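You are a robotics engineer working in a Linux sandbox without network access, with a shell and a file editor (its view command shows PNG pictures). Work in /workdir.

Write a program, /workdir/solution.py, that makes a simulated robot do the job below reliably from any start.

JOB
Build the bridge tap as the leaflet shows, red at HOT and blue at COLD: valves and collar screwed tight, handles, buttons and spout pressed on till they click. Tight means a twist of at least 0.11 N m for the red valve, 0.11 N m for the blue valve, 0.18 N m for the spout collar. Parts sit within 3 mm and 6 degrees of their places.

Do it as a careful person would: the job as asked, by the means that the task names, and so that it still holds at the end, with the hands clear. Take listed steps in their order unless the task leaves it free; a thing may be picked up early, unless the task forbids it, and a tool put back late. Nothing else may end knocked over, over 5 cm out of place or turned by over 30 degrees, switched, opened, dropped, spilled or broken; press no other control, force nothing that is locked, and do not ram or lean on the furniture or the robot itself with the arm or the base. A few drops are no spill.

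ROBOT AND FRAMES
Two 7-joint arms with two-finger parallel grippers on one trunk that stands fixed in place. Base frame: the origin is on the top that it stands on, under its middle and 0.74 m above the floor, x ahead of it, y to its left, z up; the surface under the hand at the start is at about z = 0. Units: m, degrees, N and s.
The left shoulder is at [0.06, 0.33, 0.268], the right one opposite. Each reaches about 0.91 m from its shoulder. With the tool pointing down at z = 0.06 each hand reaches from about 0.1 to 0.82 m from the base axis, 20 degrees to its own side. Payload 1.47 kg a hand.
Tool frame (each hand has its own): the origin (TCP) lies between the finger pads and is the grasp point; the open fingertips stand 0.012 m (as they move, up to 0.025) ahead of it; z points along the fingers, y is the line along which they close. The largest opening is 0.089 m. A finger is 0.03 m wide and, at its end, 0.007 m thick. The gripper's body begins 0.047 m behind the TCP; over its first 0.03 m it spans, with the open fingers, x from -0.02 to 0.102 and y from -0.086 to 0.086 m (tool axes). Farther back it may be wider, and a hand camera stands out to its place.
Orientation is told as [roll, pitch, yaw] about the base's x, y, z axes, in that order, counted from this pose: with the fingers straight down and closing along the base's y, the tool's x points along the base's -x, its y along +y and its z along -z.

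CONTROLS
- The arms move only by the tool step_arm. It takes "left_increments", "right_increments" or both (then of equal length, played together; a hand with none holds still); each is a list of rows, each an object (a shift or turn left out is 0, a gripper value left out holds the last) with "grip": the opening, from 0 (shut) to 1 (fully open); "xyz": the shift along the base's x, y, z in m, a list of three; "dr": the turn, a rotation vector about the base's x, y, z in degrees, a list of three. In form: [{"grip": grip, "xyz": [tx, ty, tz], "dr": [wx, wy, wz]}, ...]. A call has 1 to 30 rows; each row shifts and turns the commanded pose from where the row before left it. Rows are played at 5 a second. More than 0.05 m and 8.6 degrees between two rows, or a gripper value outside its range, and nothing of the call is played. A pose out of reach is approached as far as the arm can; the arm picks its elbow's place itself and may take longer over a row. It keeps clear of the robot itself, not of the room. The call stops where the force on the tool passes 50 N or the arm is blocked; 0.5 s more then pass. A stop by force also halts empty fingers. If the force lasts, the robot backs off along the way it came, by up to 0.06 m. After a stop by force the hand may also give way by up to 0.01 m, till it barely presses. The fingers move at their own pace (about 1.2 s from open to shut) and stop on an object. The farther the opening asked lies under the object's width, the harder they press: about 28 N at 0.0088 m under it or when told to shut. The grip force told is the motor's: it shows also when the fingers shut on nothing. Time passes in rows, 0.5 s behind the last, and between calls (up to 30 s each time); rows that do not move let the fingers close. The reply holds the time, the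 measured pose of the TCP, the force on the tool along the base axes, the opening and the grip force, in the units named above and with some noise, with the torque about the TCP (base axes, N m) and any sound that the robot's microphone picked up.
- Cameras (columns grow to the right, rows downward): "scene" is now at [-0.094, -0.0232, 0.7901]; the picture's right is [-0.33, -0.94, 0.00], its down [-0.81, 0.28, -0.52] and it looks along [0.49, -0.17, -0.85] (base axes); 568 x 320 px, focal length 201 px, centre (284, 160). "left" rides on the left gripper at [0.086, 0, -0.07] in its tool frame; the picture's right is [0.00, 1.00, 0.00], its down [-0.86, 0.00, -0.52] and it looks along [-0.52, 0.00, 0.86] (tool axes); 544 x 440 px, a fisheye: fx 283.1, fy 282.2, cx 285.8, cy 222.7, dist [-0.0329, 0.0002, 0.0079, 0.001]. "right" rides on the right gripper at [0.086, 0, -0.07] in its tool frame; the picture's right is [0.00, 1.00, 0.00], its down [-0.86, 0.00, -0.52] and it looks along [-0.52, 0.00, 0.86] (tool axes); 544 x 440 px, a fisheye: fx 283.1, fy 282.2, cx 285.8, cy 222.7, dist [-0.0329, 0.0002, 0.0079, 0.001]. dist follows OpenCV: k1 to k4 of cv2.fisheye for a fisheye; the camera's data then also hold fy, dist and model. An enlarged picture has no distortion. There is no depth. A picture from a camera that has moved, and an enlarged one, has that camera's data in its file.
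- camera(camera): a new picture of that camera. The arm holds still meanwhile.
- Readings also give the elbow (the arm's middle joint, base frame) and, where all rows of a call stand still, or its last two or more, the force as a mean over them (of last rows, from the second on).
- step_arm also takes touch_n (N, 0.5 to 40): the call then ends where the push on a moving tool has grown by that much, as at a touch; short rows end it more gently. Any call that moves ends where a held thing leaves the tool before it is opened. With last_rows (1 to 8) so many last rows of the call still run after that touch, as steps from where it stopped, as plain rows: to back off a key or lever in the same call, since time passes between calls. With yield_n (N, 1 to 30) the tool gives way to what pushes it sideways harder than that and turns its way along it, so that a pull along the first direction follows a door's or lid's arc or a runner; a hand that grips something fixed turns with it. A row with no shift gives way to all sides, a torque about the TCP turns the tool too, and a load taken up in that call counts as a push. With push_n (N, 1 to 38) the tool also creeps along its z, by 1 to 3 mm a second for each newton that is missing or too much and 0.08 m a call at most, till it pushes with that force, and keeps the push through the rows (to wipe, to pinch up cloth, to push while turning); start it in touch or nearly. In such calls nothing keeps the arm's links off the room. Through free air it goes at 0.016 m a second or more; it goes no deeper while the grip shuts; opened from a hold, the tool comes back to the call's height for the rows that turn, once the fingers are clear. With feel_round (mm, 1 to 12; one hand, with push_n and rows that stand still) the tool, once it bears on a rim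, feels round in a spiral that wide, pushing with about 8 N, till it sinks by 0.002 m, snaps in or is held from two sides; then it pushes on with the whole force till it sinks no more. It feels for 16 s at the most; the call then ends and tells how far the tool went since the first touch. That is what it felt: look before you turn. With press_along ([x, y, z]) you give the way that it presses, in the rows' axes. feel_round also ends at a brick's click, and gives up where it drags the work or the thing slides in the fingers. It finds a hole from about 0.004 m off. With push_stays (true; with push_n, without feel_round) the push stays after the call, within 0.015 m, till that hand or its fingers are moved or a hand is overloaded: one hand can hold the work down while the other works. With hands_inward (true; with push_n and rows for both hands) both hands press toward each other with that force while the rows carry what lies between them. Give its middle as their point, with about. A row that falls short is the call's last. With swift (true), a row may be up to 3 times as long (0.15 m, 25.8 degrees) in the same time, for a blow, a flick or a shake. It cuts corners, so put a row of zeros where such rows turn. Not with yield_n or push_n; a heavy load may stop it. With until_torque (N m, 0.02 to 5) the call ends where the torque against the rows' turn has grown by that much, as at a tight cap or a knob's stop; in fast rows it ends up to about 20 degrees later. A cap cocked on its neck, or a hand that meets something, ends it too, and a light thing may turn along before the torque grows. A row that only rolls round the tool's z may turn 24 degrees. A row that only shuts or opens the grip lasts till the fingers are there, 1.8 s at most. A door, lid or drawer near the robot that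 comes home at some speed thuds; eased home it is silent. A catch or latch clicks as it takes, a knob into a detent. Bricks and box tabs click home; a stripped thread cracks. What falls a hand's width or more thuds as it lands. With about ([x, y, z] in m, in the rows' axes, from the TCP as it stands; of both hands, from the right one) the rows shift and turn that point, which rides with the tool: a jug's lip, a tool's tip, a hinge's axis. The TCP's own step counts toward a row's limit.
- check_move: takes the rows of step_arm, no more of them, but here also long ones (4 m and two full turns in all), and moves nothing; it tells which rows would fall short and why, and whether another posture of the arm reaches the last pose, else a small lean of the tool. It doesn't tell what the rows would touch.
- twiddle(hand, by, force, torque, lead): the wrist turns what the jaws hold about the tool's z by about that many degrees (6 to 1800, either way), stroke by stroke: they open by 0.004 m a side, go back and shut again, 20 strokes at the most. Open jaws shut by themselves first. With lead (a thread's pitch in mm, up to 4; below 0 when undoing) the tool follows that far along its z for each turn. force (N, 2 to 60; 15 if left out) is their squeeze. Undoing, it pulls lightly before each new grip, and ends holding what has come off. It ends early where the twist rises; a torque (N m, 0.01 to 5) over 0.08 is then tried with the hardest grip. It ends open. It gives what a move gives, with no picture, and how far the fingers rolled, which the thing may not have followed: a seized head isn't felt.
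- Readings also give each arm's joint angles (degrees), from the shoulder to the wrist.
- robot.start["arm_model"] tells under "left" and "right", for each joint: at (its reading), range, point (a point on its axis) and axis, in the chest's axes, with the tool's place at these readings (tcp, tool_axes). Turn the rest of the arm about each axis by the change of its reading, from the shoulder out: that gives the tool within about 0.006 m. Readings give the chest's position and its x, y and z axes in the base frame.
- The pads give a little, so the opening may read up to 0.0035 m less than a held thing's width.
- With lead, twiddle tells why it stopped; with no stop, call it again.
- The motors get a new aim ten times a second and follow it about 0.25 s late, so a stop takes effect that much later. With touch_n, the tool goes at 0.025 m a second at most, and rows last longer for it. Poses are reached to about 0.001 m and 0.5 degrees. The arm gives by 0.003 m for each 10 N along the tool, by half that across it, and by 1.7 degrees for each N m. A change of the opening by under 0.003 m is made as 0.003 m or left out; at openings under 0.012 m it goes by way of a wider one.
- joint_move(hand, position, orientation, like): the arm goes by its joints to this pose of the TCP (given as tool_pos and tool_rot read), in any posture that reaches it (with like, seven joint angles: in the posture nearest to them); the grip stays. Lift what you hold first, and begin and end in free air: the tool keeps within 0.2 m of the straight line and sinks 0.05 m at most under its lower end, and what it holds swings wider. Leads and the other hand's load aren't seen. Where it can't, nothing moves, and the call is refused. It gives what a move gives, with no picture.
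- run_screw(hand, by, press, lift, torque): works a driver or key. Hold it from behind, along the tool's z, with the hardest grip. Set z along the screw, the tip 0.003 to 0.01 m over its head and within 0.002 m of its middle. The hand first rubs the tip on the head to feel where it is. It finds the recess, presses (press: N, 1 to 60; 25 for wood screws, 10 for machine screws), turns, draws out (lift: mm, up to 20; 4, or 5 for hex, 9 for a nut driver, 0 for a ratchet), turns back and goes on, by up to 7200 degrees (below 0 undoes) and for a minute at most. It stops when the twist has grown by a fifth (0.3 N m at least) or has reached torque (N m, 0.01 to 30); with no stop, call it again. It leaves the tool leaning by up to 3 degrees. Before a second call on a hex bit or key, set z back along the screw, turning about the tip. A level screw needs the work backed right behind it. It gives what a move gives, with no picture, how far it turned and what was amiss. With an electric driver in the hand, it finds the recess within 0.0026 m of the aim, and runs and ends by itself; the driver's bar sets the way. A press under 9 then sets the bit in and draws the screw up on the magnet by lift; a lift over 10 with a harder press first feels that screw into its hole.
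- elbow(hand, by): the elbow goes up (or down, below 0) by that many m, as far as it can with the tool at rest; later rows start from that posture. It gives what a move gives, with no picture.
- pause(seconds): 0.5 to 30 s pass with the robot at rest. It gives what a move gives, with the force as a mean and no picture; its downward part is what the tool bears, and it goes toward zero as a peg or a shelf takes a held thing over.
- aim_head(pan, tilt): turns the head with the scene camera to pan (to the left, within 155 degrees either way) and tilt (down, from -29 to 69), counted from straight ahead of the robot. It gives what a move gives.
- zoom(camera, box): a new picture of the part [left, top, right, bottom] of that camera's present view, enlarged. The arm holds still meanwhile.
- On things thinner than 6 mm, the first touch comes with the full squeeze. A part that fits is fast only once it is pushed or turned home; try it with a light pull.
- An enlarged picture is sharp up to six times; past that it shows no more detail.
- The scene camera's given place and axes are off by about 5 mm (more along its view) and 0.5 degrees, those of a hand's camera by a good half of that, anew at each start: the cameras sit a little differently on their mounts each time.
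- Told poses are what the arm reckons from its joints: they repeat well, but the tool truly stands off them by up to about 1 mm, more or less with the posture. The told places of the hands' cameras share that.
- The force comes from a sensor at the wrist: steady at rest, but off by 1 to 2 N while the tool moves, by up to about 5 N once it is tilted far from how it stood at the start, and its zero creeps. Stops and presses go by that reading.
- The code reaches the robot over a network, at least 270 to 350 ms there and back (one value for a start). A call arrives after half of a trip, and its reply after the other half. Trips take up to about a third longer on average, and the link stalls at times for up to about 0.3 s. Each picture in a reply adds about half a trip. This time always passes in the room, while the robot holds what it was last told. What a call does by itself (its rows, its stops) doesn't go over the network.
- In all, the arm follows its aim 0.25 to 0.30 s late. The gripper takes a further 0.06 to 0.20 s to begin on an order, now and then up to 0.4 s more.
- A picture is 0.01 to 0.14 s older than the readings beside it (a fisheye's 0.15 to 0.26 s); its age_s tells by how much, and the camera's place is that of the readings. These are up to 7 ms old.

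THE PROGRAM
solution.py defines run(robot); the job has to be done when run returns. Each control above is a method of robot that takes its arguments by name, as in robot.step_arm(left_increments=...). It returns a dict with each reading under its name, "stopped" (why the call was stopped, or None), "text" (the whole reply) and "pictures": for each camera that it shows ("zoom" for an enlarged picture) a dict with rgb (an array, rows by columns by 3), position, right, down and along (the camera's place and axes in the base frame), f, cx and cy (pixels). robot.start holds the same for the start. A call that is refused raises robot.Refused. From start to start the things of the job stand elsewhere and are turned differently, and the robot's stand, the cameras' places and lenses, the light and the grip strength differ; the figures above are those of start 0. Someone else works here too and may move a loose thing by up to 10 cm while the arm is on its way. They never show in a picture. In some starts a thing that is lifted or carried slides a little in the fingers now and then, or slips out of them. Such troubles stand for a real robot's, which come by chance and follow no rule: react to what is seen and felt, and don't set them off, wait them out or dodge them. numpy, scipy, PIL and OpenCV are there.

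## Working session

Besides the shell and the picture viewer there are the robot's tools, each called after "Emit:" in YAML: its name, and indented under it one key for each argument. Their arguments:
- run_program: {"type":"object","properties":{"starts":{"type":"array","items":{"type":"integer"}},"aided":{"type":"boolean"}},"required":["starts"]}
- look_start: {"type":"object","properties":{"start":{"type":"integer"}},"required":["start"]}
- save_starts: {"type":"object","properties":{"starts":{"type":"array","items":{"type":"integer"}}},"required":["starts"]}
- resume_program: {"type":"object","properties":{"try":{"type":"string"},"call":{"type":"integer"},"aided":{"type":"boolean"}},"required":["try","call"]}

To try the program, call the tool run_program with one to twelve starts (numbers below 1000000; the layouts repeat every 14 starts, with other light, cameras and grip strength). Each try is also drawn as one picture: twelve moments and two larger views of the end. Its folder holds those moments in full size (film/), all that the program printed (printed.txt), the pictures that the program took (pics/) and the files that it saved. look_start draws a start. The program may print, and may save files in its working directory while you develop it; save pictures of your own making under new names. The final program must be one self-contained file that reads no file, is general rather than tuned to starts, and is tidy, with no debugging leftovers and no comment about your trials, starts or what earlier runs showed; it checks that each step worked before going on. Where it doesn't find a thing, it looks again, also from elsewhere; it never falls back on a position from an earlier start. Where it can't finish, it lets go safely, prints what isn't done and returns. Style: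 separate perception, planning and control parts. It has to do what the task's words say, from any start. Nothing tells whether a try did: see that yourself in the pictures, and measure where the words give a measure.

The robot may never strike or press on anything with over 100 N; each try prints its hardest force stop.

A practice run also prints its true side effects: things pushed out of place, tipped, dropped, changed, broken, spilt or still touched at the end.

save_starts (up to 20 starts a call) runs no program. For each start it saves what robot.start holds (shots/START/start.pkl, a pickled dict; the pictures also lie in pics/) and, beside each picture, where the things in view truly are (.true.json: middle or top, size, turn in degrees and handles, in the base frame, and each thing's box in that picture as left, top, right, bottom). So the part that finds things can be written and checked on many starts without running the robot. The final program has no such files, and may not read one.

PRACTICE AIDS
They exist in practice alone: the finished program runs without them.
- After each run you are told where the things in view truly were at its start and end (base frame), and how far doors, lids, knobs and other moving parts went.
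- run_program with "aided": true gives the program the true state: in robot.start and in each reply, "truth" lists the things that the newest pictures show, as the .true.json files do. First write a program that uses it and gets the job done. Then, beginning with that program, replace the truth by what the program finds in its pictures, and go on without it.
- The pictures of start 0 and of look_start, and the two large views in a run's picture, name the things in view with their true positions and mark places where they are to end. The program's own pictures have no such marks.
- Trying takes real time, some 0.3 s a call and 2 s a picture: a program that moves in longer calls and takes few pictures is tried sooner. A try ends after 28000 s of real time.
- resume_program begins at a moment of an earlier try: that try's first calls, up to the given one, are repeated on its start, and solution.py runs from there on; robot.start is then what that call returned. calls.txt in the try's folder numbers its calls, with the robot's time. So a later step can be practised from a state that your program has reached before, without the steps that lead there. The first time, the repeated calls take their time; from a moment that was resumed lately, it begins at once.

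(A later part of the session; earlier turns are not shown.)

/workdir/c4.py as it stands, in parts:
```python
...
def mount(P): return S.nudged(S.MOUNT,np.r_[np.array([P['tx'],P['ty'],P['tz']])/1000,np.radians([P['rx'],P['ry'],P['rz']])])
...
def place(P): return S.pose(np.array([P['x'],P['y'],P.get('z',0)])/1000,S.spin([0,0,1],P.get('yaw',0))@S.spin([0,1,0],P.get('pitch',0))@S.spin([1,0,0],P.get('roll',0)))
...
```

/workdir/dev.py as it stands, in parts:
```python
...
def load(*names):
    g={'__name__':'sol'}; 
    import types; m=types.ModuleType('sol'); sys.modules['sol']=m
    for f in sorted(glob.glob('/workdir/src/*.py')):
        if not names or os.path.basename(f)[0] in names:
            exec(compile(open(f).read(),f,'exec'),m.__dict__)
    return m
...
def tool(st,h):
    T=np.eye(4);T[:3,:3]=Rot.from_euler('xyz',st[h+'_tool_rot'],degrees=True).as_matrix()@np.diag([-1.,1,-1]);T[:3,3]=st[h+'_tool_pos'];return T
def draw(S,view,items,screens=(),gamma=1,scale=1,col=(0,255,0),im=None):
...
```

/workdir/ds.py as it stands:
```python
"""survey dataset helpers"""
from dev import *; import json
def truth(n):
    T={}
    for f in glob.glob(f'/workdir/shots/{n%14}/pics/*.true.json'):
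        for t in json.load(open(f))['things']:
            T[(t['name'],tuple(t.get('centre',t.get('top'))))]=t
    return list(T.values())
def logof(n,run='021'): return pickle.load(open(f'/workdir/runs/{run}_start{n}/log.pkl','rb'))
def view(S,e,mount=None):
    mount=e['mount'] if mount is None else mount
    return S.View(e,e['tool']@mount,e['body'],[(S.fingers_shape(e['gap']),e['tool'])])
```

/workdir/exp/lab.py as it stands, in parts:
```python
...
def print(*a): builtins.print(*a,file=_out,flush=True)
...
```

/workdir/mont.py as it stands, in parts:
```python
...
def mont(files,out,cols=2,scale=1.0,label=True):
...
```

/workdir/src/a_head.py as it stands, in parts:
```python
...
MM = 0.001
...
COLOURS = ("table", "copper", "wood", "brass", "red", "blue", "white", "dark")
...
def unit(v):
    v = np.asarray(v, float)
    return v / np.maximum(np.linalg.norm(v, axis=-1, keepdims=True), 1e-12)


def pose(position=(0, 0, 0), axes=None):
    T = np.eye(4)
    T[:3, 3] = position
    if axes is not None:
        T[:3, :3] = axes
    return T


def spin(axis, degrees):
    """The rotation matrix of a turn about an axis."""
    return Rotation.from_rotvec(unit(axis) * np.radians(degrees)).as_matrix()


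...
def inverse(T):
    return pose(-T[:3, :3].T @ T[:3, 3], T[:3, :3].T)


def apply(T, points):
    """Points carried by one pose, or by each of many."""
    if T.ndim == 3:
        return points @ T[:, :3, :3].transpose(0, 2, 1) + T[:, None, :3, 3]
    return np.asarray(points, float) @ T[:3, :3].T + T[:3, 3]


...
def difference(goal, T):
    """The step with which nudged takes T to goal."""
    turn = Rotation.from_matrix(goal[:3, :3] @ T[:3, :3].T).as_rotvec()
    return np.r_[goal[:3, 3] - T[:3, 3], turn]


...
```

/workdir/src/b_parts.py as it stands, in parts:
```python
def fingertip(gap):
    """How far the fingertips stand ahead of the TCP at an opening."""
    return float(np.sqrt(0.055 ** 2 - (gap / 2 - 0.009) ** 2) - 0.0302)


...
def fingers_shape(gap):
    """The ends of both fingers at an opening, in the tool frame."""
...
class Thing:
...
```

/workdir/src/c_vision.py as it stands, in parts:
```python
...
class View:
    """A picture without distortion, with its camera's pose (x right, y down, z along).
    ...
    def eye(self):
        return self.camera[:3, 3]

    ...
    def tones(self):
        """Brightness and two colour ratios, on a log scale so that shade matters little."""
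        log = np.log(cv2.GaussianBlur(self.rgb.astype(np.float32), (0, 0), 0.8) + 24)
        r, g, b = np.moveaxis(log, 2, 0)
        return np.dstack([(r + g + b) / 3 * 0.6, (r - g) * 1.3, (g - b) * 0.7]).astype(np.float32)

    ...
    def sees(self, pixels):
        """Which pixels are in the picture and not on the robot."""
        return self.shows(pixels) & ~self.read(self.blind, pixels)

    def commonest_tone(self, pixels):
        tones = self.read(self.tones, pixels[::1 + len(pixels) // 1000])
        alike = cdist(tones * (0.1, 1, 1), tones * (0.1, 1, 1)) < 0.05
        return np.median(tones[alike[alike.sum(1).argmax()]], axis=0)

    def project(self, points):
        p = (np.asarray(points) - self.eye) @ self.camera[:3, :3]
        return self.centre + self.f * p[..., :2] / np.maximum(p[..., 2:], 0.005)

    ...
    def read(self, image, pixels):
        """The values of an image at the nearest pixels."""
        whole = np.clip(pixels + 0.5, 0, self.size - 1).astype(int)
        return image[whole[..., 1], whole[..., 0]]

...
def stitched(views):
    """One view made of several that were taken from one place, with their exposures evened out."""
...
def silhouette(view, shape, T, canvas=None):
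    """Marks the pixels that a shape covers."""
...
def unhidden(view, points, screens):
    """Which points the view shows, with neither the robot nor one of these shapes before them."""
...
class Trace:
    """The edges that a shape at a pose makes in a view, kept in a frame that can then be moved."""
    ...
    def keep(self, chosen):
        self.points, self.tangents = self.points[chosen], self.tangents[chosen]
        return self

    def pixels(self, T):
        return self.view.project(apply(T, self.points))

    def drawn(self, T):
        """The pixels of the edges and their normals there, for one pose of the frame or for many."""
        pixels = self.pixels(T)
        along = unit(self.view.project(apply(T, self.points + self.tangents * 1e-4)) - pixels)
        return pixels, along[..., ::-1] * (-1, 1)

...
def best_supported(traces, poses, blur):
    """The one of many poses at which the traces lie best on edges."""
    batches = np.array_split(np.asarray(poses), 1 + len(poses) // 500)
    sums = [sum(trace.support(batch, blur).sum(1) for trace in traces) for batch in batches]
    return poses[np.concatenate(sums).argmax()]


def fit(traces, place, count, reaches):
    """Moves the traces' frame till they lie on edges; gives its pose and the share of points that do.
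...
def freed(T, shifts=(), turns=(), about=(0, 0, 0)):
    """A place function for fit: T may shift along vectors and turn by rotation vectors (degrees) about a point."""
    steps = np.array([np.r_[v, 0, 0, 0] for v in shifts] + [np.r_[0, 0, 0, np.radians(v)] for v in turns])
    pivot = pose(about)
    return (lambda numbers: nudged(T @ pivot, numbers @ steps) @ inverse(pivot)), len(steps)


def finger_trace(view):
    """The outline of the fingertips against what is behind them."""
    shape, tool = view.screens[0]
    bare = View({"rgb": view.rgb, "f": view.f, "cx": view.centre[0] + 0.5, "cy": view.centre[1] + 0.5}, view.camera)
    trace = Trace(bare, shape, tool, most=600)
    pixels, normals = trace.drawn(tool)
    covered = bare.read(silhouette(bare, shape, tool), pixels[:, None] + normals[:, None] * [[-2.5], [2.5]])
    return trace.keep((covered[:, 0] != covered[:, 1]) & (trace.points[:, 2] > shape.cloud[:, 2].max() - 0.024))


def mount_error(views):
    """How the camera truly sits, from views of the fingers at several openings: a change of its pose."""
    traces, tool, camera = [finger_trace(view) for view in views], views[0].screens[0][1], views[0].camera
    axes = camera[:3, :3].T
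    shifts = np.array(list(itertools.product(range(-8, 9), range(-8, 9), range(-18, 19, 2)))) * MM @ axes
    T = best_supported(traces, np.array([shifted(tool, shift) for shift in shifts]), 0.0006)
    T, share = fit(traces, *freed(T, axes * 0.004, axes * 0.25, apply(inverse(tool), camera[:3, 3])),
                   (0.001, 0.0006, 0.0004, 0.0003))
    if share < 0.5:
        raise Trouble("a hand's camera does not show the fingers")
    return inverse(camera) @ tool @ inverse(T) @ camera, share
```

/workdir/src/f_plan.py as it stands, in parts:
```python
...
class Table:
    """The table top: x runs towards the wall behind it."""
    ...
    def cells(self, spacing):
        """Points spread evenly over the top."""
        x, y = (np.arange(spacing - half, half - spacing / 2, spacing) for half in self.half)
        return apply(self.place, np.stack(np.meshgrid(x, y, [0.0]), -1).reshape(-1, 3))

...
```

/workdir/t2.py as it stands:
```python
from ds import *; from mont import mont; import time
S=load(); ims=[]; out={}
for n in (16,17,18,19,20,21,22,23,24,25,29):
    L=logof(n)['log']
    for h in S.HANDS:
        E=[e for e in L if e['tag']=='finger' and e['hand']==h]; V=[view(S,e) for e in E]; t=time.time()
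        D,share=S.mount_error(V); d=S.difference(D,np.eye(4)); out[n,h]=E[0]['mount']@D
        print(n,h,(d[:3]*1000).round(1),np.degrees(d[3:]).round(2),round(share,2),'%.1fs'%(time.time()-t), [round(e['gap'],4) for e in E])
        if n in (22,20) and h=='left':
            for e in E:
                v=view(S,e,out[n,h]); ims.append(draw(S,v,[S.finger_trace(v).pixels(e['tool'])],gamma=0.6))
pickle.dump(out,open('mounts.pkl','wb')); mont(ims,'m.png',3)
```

View /workdir/m.png

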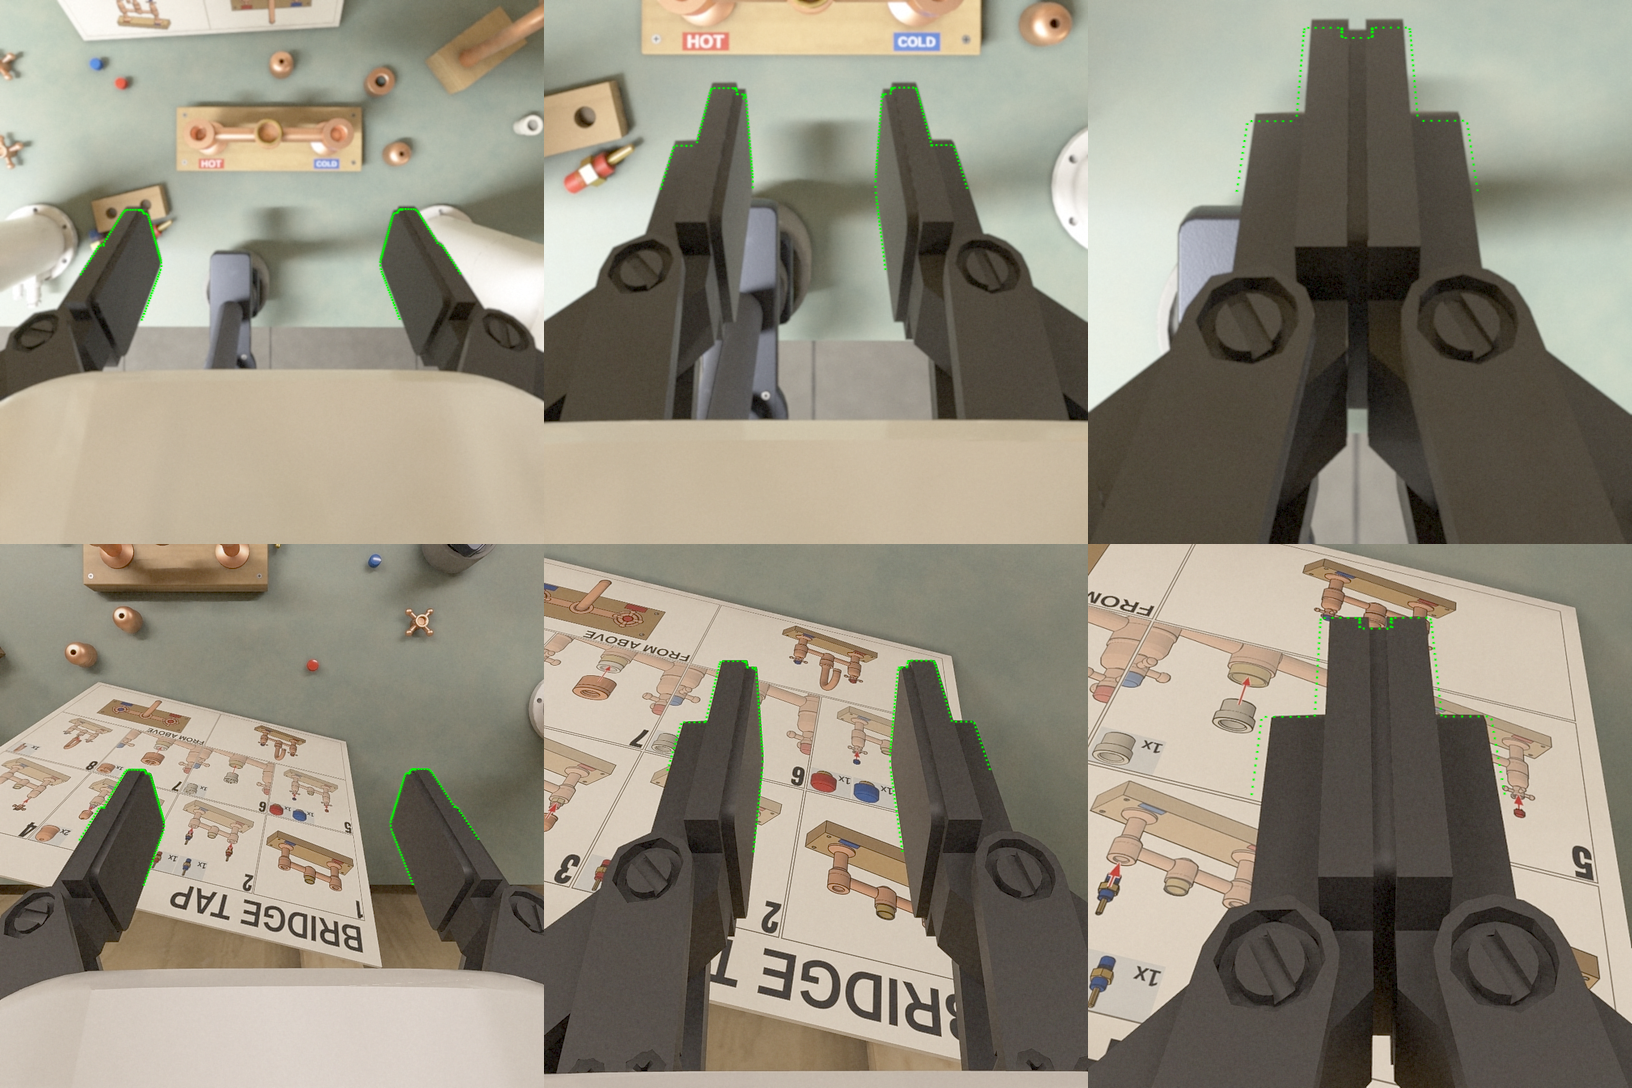

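```bash
cd /workdir && python3 - <<'EOF'
s=open('/workdir/src/c_vision.py').read()
s=s.replace("log = np.log(cv2.GaussianBlur(self.rgb.astype(np.float32), (0, 0), 0.8) + 24)","log = cv2.GaussianBlur(np.log(self.rgb.astype(np.float32) + 24), (0, 0), 0.8)")
open('/workdir/src/c_vision.py','w').write(s)
s=open('/workdir/ds.py').read()
s=s.replace("S.fingers_shape(e['gap'])","S.fingers_shape(e['gap'] if e['gap']>0.001 else -0.0014)")
open('/workdir/ds.py','w').write(s)
EOF
python3 t2.py
```

```text
16 left [2.9 2.2 0.8] [ 0.01 -0.02 -0.04] 0.9 1.1s [0.0888, 0.0308, 0.0]
16 right [-0.4 -3.3  1.4] [-0.    0.07  0.12] 0.83 1.0s [0.0888, 0.03, 0.0]
17 left [-0.  -1.   1.2] [-0.03 -0.08 -0.24] 0.9 0.8s [0.0888, 0.03, 0.0]
17 right [ 1.4  2.8 -0. ] [-0.   -0.08 -0.19] 0.8 0.7s [0.0888, 0.0305, 0.0]
18 left [-0.6 -1.1 -2.5] [ 0.01 -0.03 -0.14] 0.91 0.8s [0.0889, 0.0304, 0.0]
18 right [ 0.7 -0.7 -0.9] [-0.02  0.01 -0.05] 0.9 0.7s [0.0889, 0.0297, 0.0]
19 left [-2.9  3.5 -3.8] [-0.02  0.02  0.05] 0.88 0.7s [0.0887, 0.0304, 0.0]
19 right [1.3 0.2 7.3] [-0.03  0.02 -0.02] 0.88 0.7s [0.0887, 0.0304, 0.0]
20 left [ 0.7  2.9 -2. ] [ 0.02 -0.03  0.04] 0.59 0.7s [0.0888, 0.0295, 0.0]
20 right [-1.1  2.2  4.9] [-0.04 -0.01  0.05] 0.84 1.0s [0.0888, 0.03, 0.0]
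21 left [0.4 2.1 2.7] [0.   0.05 0.09] 0.88 0.9s [0.0889, 0.03, 0.0]
21 right [0.7 0.6 7.4] [-0.02  0.05 -0.08] 0.73 0.7s [0.0889, 0.03, 0.0]
22 left [-1.9 -2.3  2.7] [ 0.02 -0.02 -0.01] 0.9 0.8s [0.0887, 0.0295, 0.0]
22 right [ 2.4  2.6 -1.9] [-0.    0.   -0.03] 0.74 1.0s [0.0887, 0.0308, 0.0]
23 left [0.6 1.1 3.3] [-0.01  0.02 -0.08] 0.87 0.9s [0.0889, 0.0304, 0.0]
23 right [0.3 1.5 1. ] [-0.02  0.02  0.06] 0.77 0.9s [0.0889, 0.0296, 0.0]
24 left [ 0.1  1.2 -2. ] [-0.01  0.06 -0.04] 0.91 0.9s [0.0887, 0.0309, 0.0]
24 right [ 0.4 -0.3  2.4] [-0.04  0.04  0.06] 0.87 1.0s [0.0887, 0.0296, 0.0]
25 left [ 1.  -0.2  1.9] [-0.01 -0.   -0.18] 0.87 1.0s [0.0888, 0.03, 0.0]
25 right [-2.7  0.6  4.8] [-0.02 -0.02 -0.01] 0.77 1.0s [0.0888, 0.0295, 0.0]
29 left [-1.5  1.4 11.5] [-0.02 -0.06 -0.1 ] 0.84 0.9s [0.0888, 0.03, 0.0]
29 right [ 0.2 -0.3  5.4] [ 0.    0.   -0.13] 0.88 0.8s [0.0888, 0.03, 0.0]
```

View /workdir/m.png

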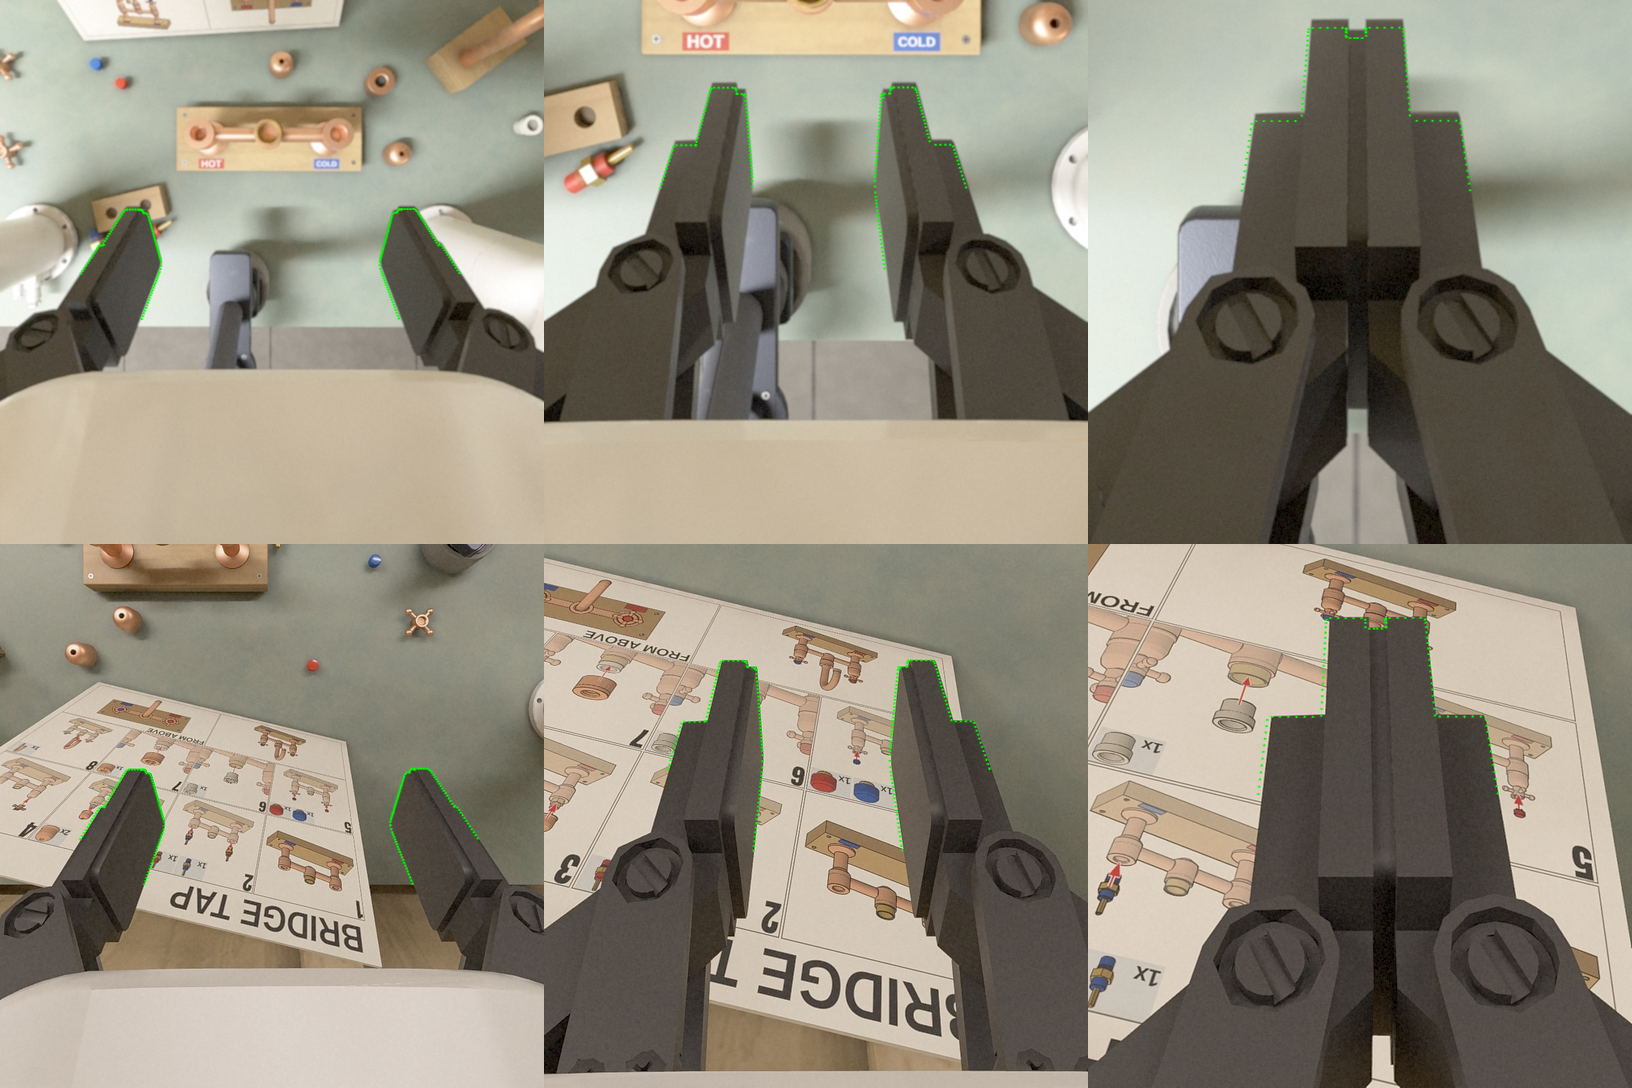

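```bash
cd /workdir && sed -i 's/(0.001, 0.0006, 0.0004, 0.0003))/(0.003, 0.002, 0.001, 0.0006, 0.0004))/' src/c_vision.py && python3 t2.py | awk '{printf "%s | ", $0; if (NR%2==0) print ""}' | sed 's/\[0.08[^]]*\]//g' && cat >> ds.py <<'EOF'
def kinds(S): return {k.name:k for k in vars(S).values() if isinstance(k,S.Kind)}
def true_things(S,n):
    K=kinds(S); out=[]; seen=[]
    for t in truth(n):
        k=K[t['name']]; c=np.array(t['centre']); R=S.spin(S.UP,t['yaw'])
        if k in (S.RED_VALVE,S.BLUE_VALVE):
            R=R@S.spin((1,0,0),t['tilt']); T=S.pose(c-R[:,2]*0.033,R)
        elif k is S.SPOUT:
            R=S.spin(S.UP,t['yaw']-90); T=S.pose(np.array([c[0],c[1],0.010])-R[:,0]*0.053,R@S.spin((0,1,0),2))
        else:
            if k is S.SPOUT_BLOCK: R=S.spin(S.UP,t['yaw']-90)
            if k is S.LEAFLET: R=S.spin(S.UP,t['yaw']+90)
            T=S.pose([c[0],c[1],0],R)
        out.append(S.Thing(k,T))
    return out
def stations(S,n):
    D=logof(n); M=pickle.load(open('/workdir/mounts.pkl','rb')); table=S.Table(D['table'][0],*(2*D['table'][1])); V=[]
    for st in range(4):
        E=[e for e in D['log'] if e['tag']=='tile%d'%st]
        v=S.stitched([view(S,e,M[n,e['hand']]) for e in E]); px=v.project(table.cells(0.02)); v.ground=v.commonest_tone(px[v.sees(px)]); V.append(v)
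    return table,V
EOF
cat > t3.py <<'EOF'
from ds import *; from mont import mont; import time
S=load(); C={}; ims=[]
for n in (16,17,18,19,20,21,22,23,24,25,29):
    table,V=stations(S,n); TT=true_things(S,n)
    for v in V:
        busy=np.zeros(v.rgb.shape[:2],np.uint8)
        for t in TT: S.silhouette(v,t.kind.shape,t.place,busy)
        px=v.project(table.cells(0.01)); px=px[v.sees(px)]; px=px[v.read(cv2.dilate(busy,np.ones((15,15))),px)==0]
        C.setdefault('table',[]).append(v.read(v.tones,px[::20])-v.ground)
        for t in TT:
            if t.kind is S.SPOUT: continue
            p,nn,c,_=t.kind.shape.skin; P=S.apply(t.place,p); N=nn@t.place[:3,:3].T
            k=np.flatnonzero((S.unit(v.eye-P)*N).sum(1)>0.6); k=k[S.unhidden(v,P[k],[(o.kind.shape,o.place) for o in TT if o is not t])]
            for i in set(c[k]): C.setdefault(S.COLOURS[i]+('L' if t.kind is S.LEAFLET else ''),[]).append(v.read(v.tones,v.project(P[k[c[k]==i]]))-v.ground)
    if n in(16,23): ims+=[draw(S,v,[(t.kind.shape,t.place) for t in TT]) for v in V[:1]]
    print(n,[v.ground.round(2) for v in V[:2]])
mont(ims,'m1.png',2,0.9)
pl=[]
for k,v in C.items():
    v=np.vstack(v); print(k,len(v),np.percentile(v,[10,50,90],axis=0).round(2).T.tolist())
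    H=np.histogram2d(v[:,2],v[:,1],bins=100,range=[[-1.0,1.0],[-1.0,2.0]])[0][::-1]; H=np.log1p(H/H.max()*100); im=cv2.applyColorMap((H/H.max()*255).astype(np.uint8),cv2.COLORMAP_INFERNO); im=cv2.resize(im,(450,300),interpolation=0)
    for a in np.arange(-1,2,0.5): cv2.line(im,(int((a+1)*150),0),(int((a+1)*150),300),(90,90,90) if a else (0,200,0)); cv2.line(im,(0,int((1-a)*150)),(450,int((1-a)*150)),(90,90,90) if a else (0,200,0))
    cv2.putText(im,k,(5,20),0,0.7,(255,255,255),2); pl.append(im)
mont(pl,'m.png',3)
EOF
python3 t3.py
```

```text
16 left [2.9 2.2 0.8] [ 0.01 -0.02 -0.04] 0.91 1.0s  | 16 right [-0.3 -3.3  1.4] [0.   0.07 0.12] 0.88 1.0s  | 
17 left [-0.  -1.1  1.2] [-0.03 -0.08 -0.24] 0.93 1.1s  | 17 right [1.4 2.8 0.1] [-0.   -0.07 -0.19] 0.85 1.0s  | 
18 left [-0.5 -1.1 -2.5] [ 0.01 -0.05 -0.13] 0.91 1.0s  | 18 right [ 0.7 -0.8 -0.8] [-0.02  0.01 -0.05] 0.93 1.0s  | 
19 left [-2.9  3.5 -3.8] [-0.02  0.01  0.05] 0.91 1.1s  | 19 right [1.2 0.1 7.3] [-0.03  0.04 -0.02] 0.91 1.0s  | 
20 left [ 0.6  2.9 -2.1] [ 0.03 -0.01  0.02] 0.64 0.9s  | 20 right [-1.1  2.2  4.9] [-0.04 -0.01  0.05] 0.85 1.1s  | 
21 left [0.4 2.1 2.7] [0.01 0.05 0.09] 0.92 1.2s  | 21 right [0.7 0.6 7.4] [-0.03  0.03 -0.07] 0.76 0.7s  | 
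22 left [-1.9 -2.3  2.7] [ 0.02 -0.02 -0.01] 0.91 0.8s  | 22 right [ 2.4  2.6 -2. ] [-0.01  0.01 -0.03] 0.9 0.6s  | 
23 left [0.7 1.1 3.3] [-0.01  0.01 -0.07] 0.92 0.7s  | 23 right [0.3 1.5 1. ] [-0.02  0.02  0.08] 0.81 0.7s  | 
24 left [ 0.2  1.2 -2. ] [-0.    0.04 -0.03] 0.92 0.8s  | 24 right [ 0.4 -0.3  2.4] [-0.03  0.04  0.06] 0.93 0.8s  | 
25 left [ 1.  -0.3  1.9] [-0.01 -0.01 -0.19] 0.92 0.7s  | 25 right [-2.7  0.5  4.7] [-0.02 -0.02 -0.01] 0.85 0.9s  | 
29 left [-1.5  1.4 11.5] [-0.02 -0.06 -0.1 ] 0.85 1.0s  | 29 right [ 0.2 -0.3  5.4] [ 0.    0.   -0.13] 0.94 1.1s  | 
16 [array([ 2.94, -0.07,  0.08], dtype=float32), array([ 3.03, -0.07,  0.06], dtype=float32)]
17 [array([ 2.99, -0.01,  0.08], dtype=float32), array([ 3.  , -0.02,  0.09], dtype=float32)]
18 [array([ 2.81, -0.11,  0.06], dtype=float32), array([ 3.03, -0.16,  0.05], dtype=float32)]
19 [array([ 2.94, -0.03,  0.11], dtype=float32), array([ 3.05, -0.02,  0.12], dtype=float32)]
20 [array([ 2.94, -0.07,  0.08], dtype=float32), array([ 2.89, -0.09,  0.09], dtype=float32)]
21 [array([ 2.97, -0.21,  0.06], dtype=float32), array([ 2.9 , -0.05,  0.12], dtype=float32)]
22 [array([2.89, 0.01, 0.1 ], dtype=float32), array([3.03, 0.01, 0.1 ], dtype=float32)]
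23 [array([2.83, 0.02, 0.12], dtype=float32), array([3.12, 0.01, 0.11], dtype=float32)]
24 [array([ 2.87, -0.1 ,  0.06], dtype=float32), array([ 3.  , -0.09,  0.05], dtype=float32)]
25 [array([ 2.97, -0.14,  0.05], dtype=float32), array([ 2.96, -0.03,  0.08], dtype=float32)]
29 [array([2.87, 0.02, 0.12], dtype=float32), array([ 3.03, -0.06,  0.1 ], dtype=float32)]
table 10662 [[-0.29, -0.01, 0.14], [-0.02, 0.0, 0.12], [-0.02, 0.0, 0.04]]
copper 7042 [[-0.3, -0.03, 0.25], [0.16, 0.44, 0.59], [0.01, 0.11, 0.17]]
white 1211 [[-0.2, 0.21, 0.34], [0.04, 0.11, 0.18], [-0.06, -0.02, 0.05]]
brass 1032 [[-0.39, -0.07, 0.2], [0.1, 0.27, 0.46], [0.06, 0.26, 0.36]]
red 2433 [[-0.47, -0.26, -0.05], [0.53, 1.2, 1.51], [-0.0, 0.06, 0.12]]
blue 2161 [[-0.46, -0.21, -0.01], [-0.59, -0.33, 0.07], [-0.49, -0.4, -0.09]]
wood 2247 [[-0.31, 0.01, 0.13], [0.25, 0.33, 0.39], [0.12, 0.16, 0.19]]
whiteL 2669 [[-0.08, 0.23, 0.32], [0.09, 0.13, 0.34], [-0.04, -0.01, 0.1]]
```

View /workdir/m.png

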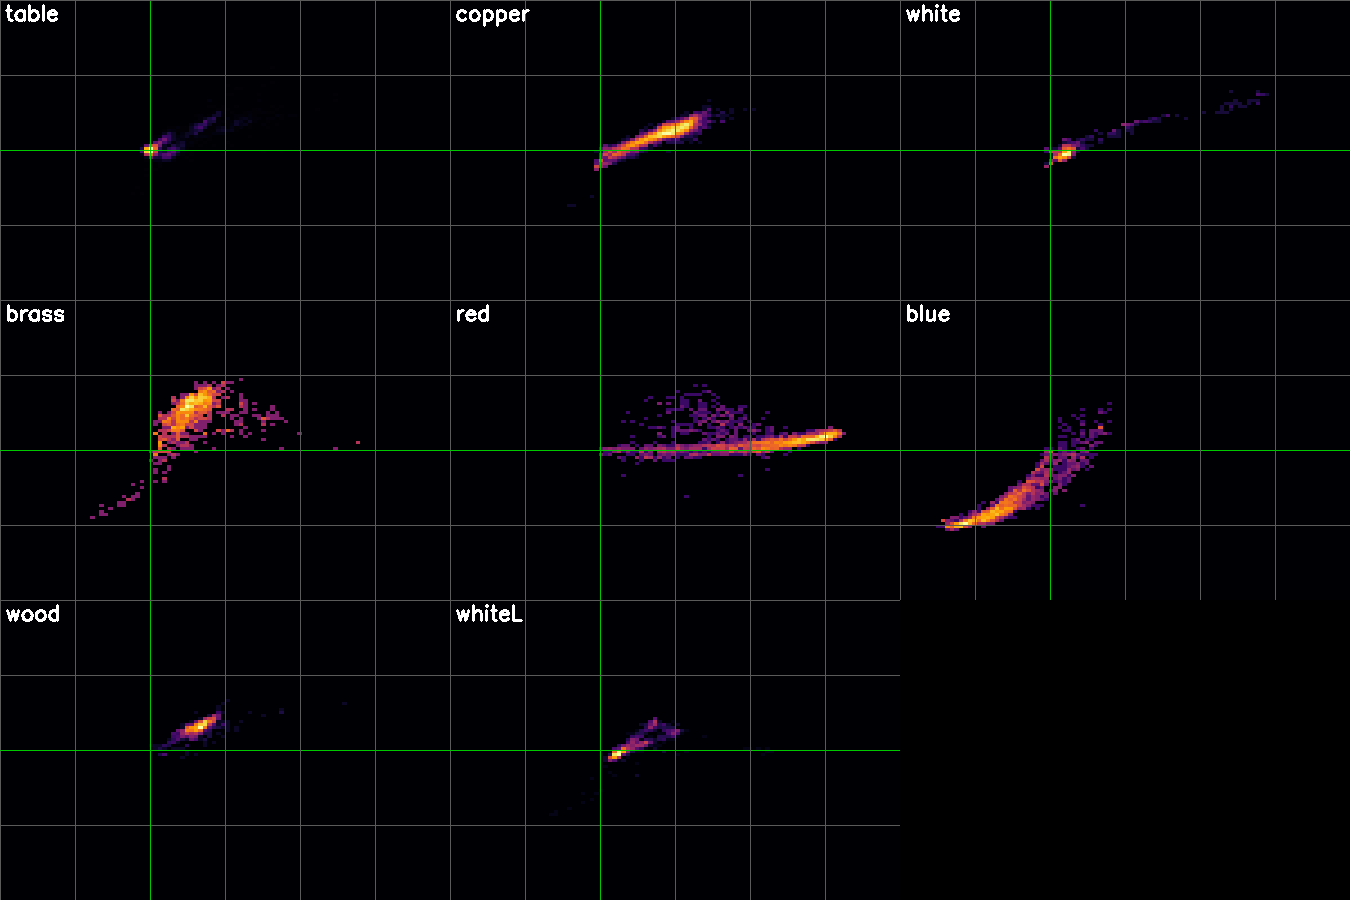

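View /workdir/m1.png

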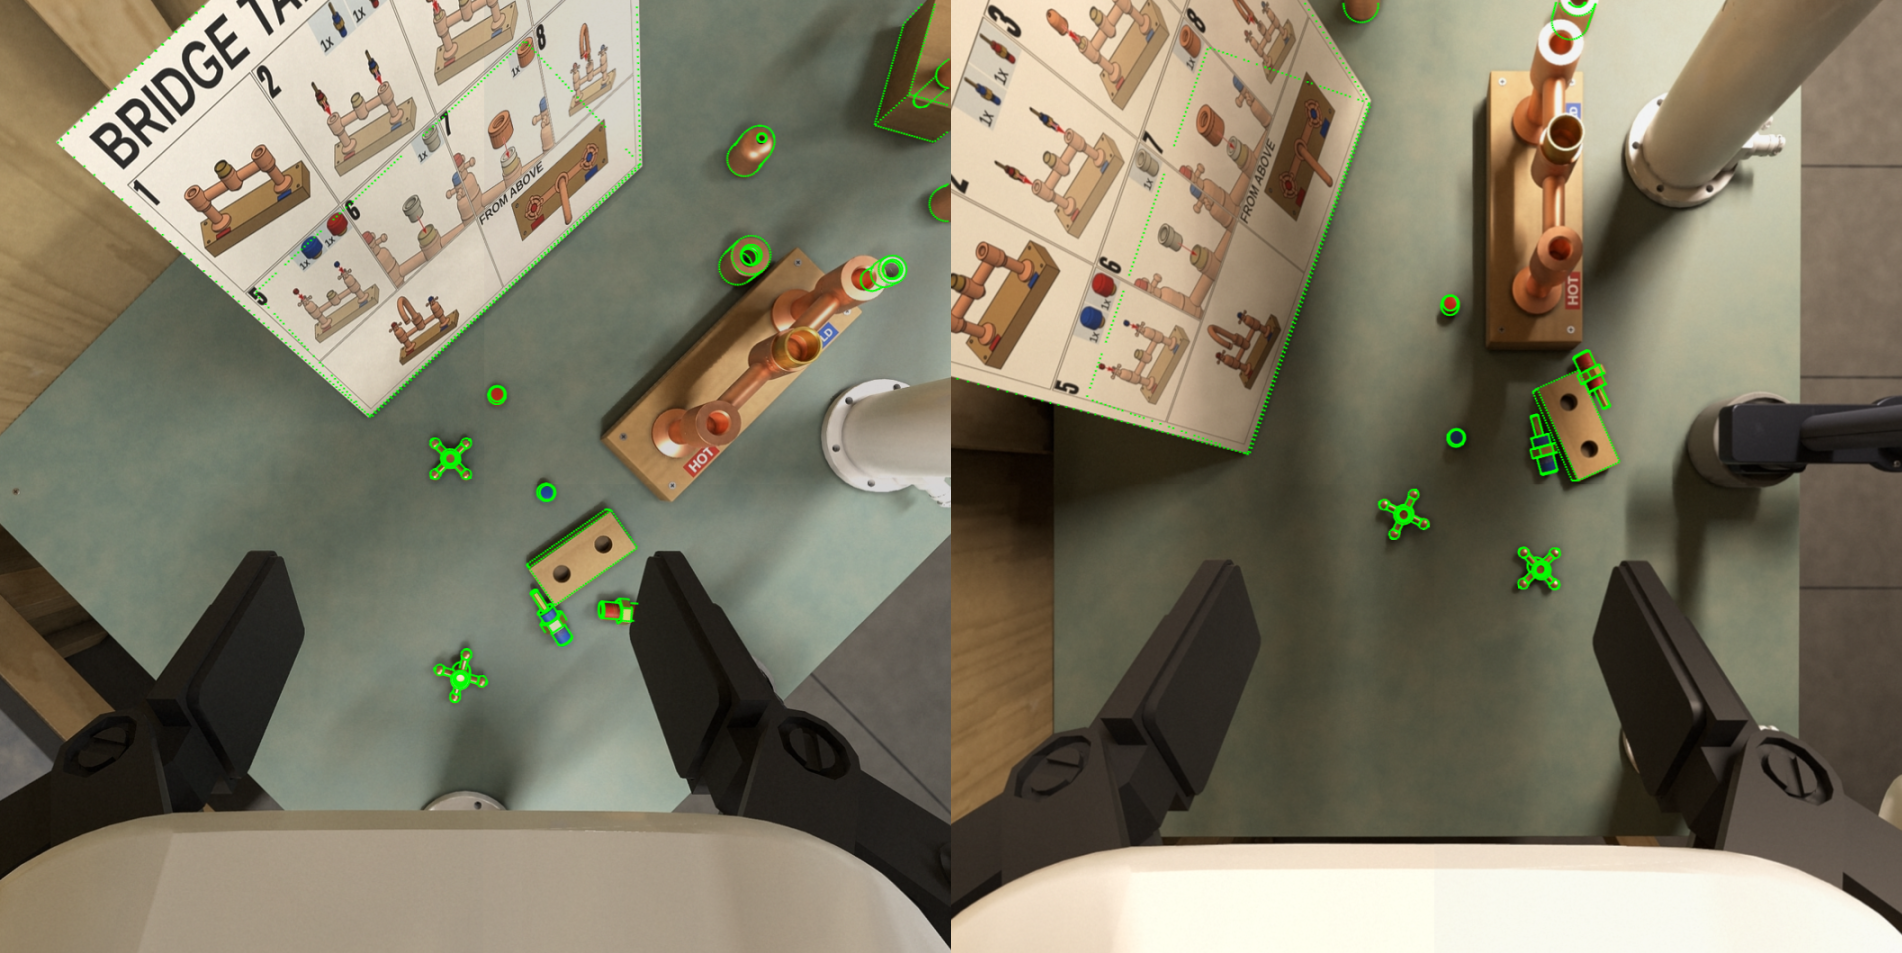

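```bash
cd /workdir && cat > t4.py <<'EOF'
from ds import *; from mont import mont; import time
S=load(); M=pickle.load(open('mounts.pkl','rb'))
n,h=20,'left'
E=[e for e in logof(n)['log'] if e['tag']=='finger' and e['hand']==h]; V=[view(S,e,M[n,h]) for e in E]
print([(e['f'],e['cx'],e['cy']) for e in E]); import json
for f in sorted(glob.glob('runs/021_start20/pics/*left*.json'))[:1]: print(open(f).read()[:700])
tr=[S.finger_trace(v) for v in V]; tool=E[0]['tool']; cam=V[0].camera; ax=cam[:3,:3].T
for rot in (0.25,1,4):
    T,sh=S.fit(tr,*S.freed(tool,ax*0.004,ax*rot,S.apply(S.inverse(tool),cam[:3,3])),(0.004,0.003,0.003,0.002,0.002,0.001,0.0006,0.0004))
    d=S.difference(S.inverse(cam)@tool@S.inverse(T)@cam,np.eye(4)); print(rot,(d[:3]*1000).round(2),np.degrees(d[3:]).round(2),sh)
ims=[draw(S,v,[t.pixels(T)],gamma=0.6,scale=2) for v,t in zip(V,tr)]
mont([ims[0][350:750,150:950],ims[1][100:600,150:950],ims[2][:500,150:950]],'m.png',2)
EOF
python3 t4.py
```

```text
[(301.6, np.float64(271.3), np.float64(161.0)), (553.2, np.float64(271.1), np.float64(37.7)), (892.5, np.float64(271.0), np.float64(-55.2))]
{"position": [0.2932, 0.093, 0.4677], "right": [0.0006, 1.0, 0.0012], "down": [0.8547, -0.0012, 0.5191], "along": [0.5191, 0.0007, -0.8547], "f": 283.1, "cx": 285.8, "cy": 222.7, "fy": 282.2, "dist": [-0.0329, 0.0002, 0.0079, 0.001], "model": "fisheye", "age_s": 0.235}
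0.25 [-0.05  0.05 -0.07] [0.03 0.01 0.02] 0.6688888888888889
1 [-1.19  0.65 -0.03] [0.31 0.51 0.06] 0.6555555555555556
4 [-1.5   1.37 -0.18] [0.67 0.66 0.03] 0.6644444444444444
```

View /workdir/m.png

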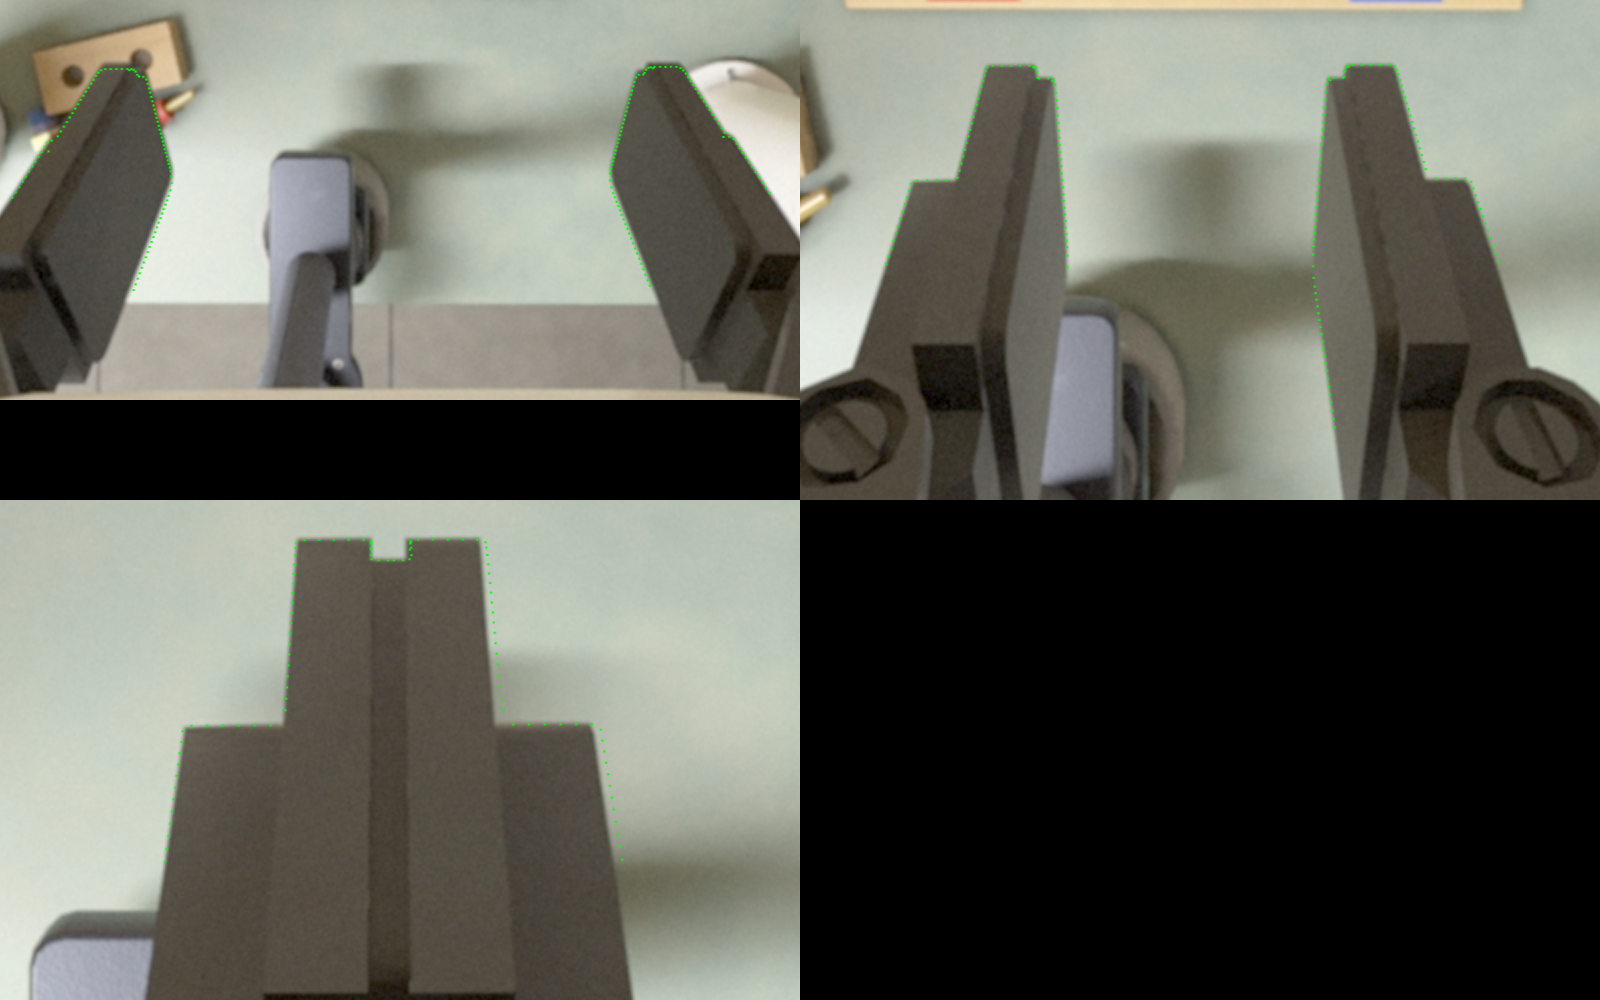

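```bash
cd /workdir && python3 - <<'EOF'
s=open('/workdir/src/c_vision.py').read()
s=s[:s.index('def finger_trace')]+'''def finger_trace(picture, mount, gap):
    """The outline of the fingertips against what is behind them, in the tool frame."""
    view, shape = View(picture, mount), fingers_shape(gap)
    view.blind = np.zeros(view.rgb.shape[:2], bool)
    trace = Trace(view, shape, np.eye(4), most=600)
    pixels, normals = trace.drawn(np.eye(4))
    covered = view.read(silhouette(view, shape, np.eye(4)), pixels[:, None] + normals[:, None] * [[-2.5], [2.5]])
    return trace.keep((covered[:, 0] != covered[:, 1]) & (trace.points[:, 2] > fingertip(gap) - 0.024))


def true_mount(mount, shots):
    """Where a camera truly sits on its hand, from pictures of the fingers and their openings."""
    traces, axes = [finger_trace(picture, mount, gap) for picture, gap in shots], mount[:3, :3].T
    shifts = np.array(list(itertools.product(range(-8, 9), range(-8, 9), range(-18, 19, 2)))) * MM @ axes
    T = best_supported(traces, np.array([pose(shift) for shift in shifts]), 0.0006)
    T, share = fit(traces, *freed(T, axes * 0.004, axes * 0.25, mount[:3, 3]), (0.003, 0.002, 0.001, 0.0006, 0.0004))
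    return inverse(T) @ mount, share
'''
open('/workdir/src/c_vision.py','w').write(s)
EOF
cat > t2.py <<'EOF'
from ds import *; from mont import mont; import time
S=load(); ims=[]; out={}
for n in (16,17,18,19,20,21,22,23,24,25,29):
    L=logof(n)['log']
    for h in S.HANDS:
        E=[e for e in L if e['tag']=='finger' and e['hand']==h]
        out[n,h],share=S.true_mount(E[0]['mount'],[(e,e['gap'] if e['gap']>0.001 else -0.0015) for e in E]); d=S.difference(S.inverse(E[0]['mount'])@out[n,h],np.eye(4))
        A=[e for e in L if e['hand']==h][:7]
        print(n,h,(d[:3]*1000).round(1),np.degrees(d[3:]).round(2),round(share,2),'creep',np.round([np.linalg.norm(e['tool'][:3,3]-A[-1]['tool'][:3,3])*1000 for e in A[:6]],1))
pickle.dump(out,open('mounts.pkl','wb'))
EOF
python3 t2.py
```

```text
16 left [2.9 2.2 0.8] [ 0.01 -0.03 -0.03] 0.96 creep [0. 0. 0. 0. 0. 0.]
16 right [-0.4 -3.4  1.4] [0.   0.07 0.12] 0.96 creep [0.1 0.1 0.1 0.1 0.1 0.1]
17 left [ 0.  -1.   1.2] [-0.03 -0.08 -0.24] 0.97 creep [0. 0. 0. 0. 0. 0.]
17 right [1.4 2.7 0.1] [ 0.   -0.02 -0.19] 0.99 creep [0.2 0.2 0.3 0.3 0.3 0.1]
18 left [-0.5 -1.1 -2.5] [-0.01 -0.06 -0.13] 0.98 creep [0.2 0.2 0.2 0.2 0.2 0. ]
18 right [ 0.6 -0.8 -0.8] [-0.02  0.02 -0.06] 0.99 creep [0.1 0.1 0.1 0.1 0.1 0. ]
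19 left [-2.8  3.5 -3.8] [-0.02  0.01  0.06] 0.97 creep [0.1 0.1 0.1 0.1 0.1 0.1]
19 right [1.2 0.1 7.3] [-0.02  0.06 -0.02] 0.97 creep [0.1 0.1 0.1 0.1 0.1 0.1]
20 left [ 0.4  3.7 -2.3] [-0.02 -0.01  0.01] 0.8 creep [1.1 1.1 1.1 1.1 1.1 0. ]
20 right [-1.   2.2  5. ] [-0.04 -0.03  0.06] 0.89 creep [0.1 0.1 0.1 0.1 0.1 0.1]
21 left [0.4 2.1 2.8] [0.01 0.05 0.09] 0.99 creep [0.1 0.1 0.1 0.1 0.1 0. ]
21 right [0.9 0.6 7.5] [-0.04 -0.03 -0.03] 0.91 creep [0.2 0.2 0.1 0.2 0.1 0. ]
22 left [-2.3 -2.3  2.7] [-0.01  0.06 -0.06] 0.97 creep [0.6 0.6 0.5 0.5 0.5 0.1]
22 right [ 2.4  2.6 -1.9] [-0.01  0.01 -0.04] 0.91 creep [0.1 0.1 0.1 0.1 0.1 0. ]
23 left [0.7 1.1 3.3] [-0.01 -0.   -0.06] 0.96 creep [0.1 0.1 0.1 0.1 0.1 0.1]
23 right [0.2 1.5 1.1] [-0.02  0.04  0.07] 0.83 creep [0.1 0.1 0.1 0.1 0.1 0. ]
24 left [ 0.2  1.2 -2. ] [ 0.    0.03 -0.02] 0.98 creep [0.1 0.1 0.1 0.1 0.1 0. ]
24 right [ 0.5 -0.3  2.4] [-0.03  0.03  0.06] 0.98 creep [0.1 0.1 0.1 0.1 0.1 0. ]
25 left [ 1.  -0.3  1.9] [-0.01 -0.01 -0.19] 0.99 creep [0. 0. 0. 0. 0. 0.]
25 right [-2.7  0.5  4.7] [-0.02 -0.01 -0.01] 0.92 creep [0. 0. 0. 0. 0. 0.]
29 left [-1.4  1.4 11.5] [-0.02 -0.09 -0.08] 0.86 creep [0.1 0.  0.1 0.  0.1 0. ]
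29 right [ 0.2 -0.3  5.4] [ 0.    0.   -0.13] 0.97 creep [0. 0. 0. 0. 0. 0.]
```

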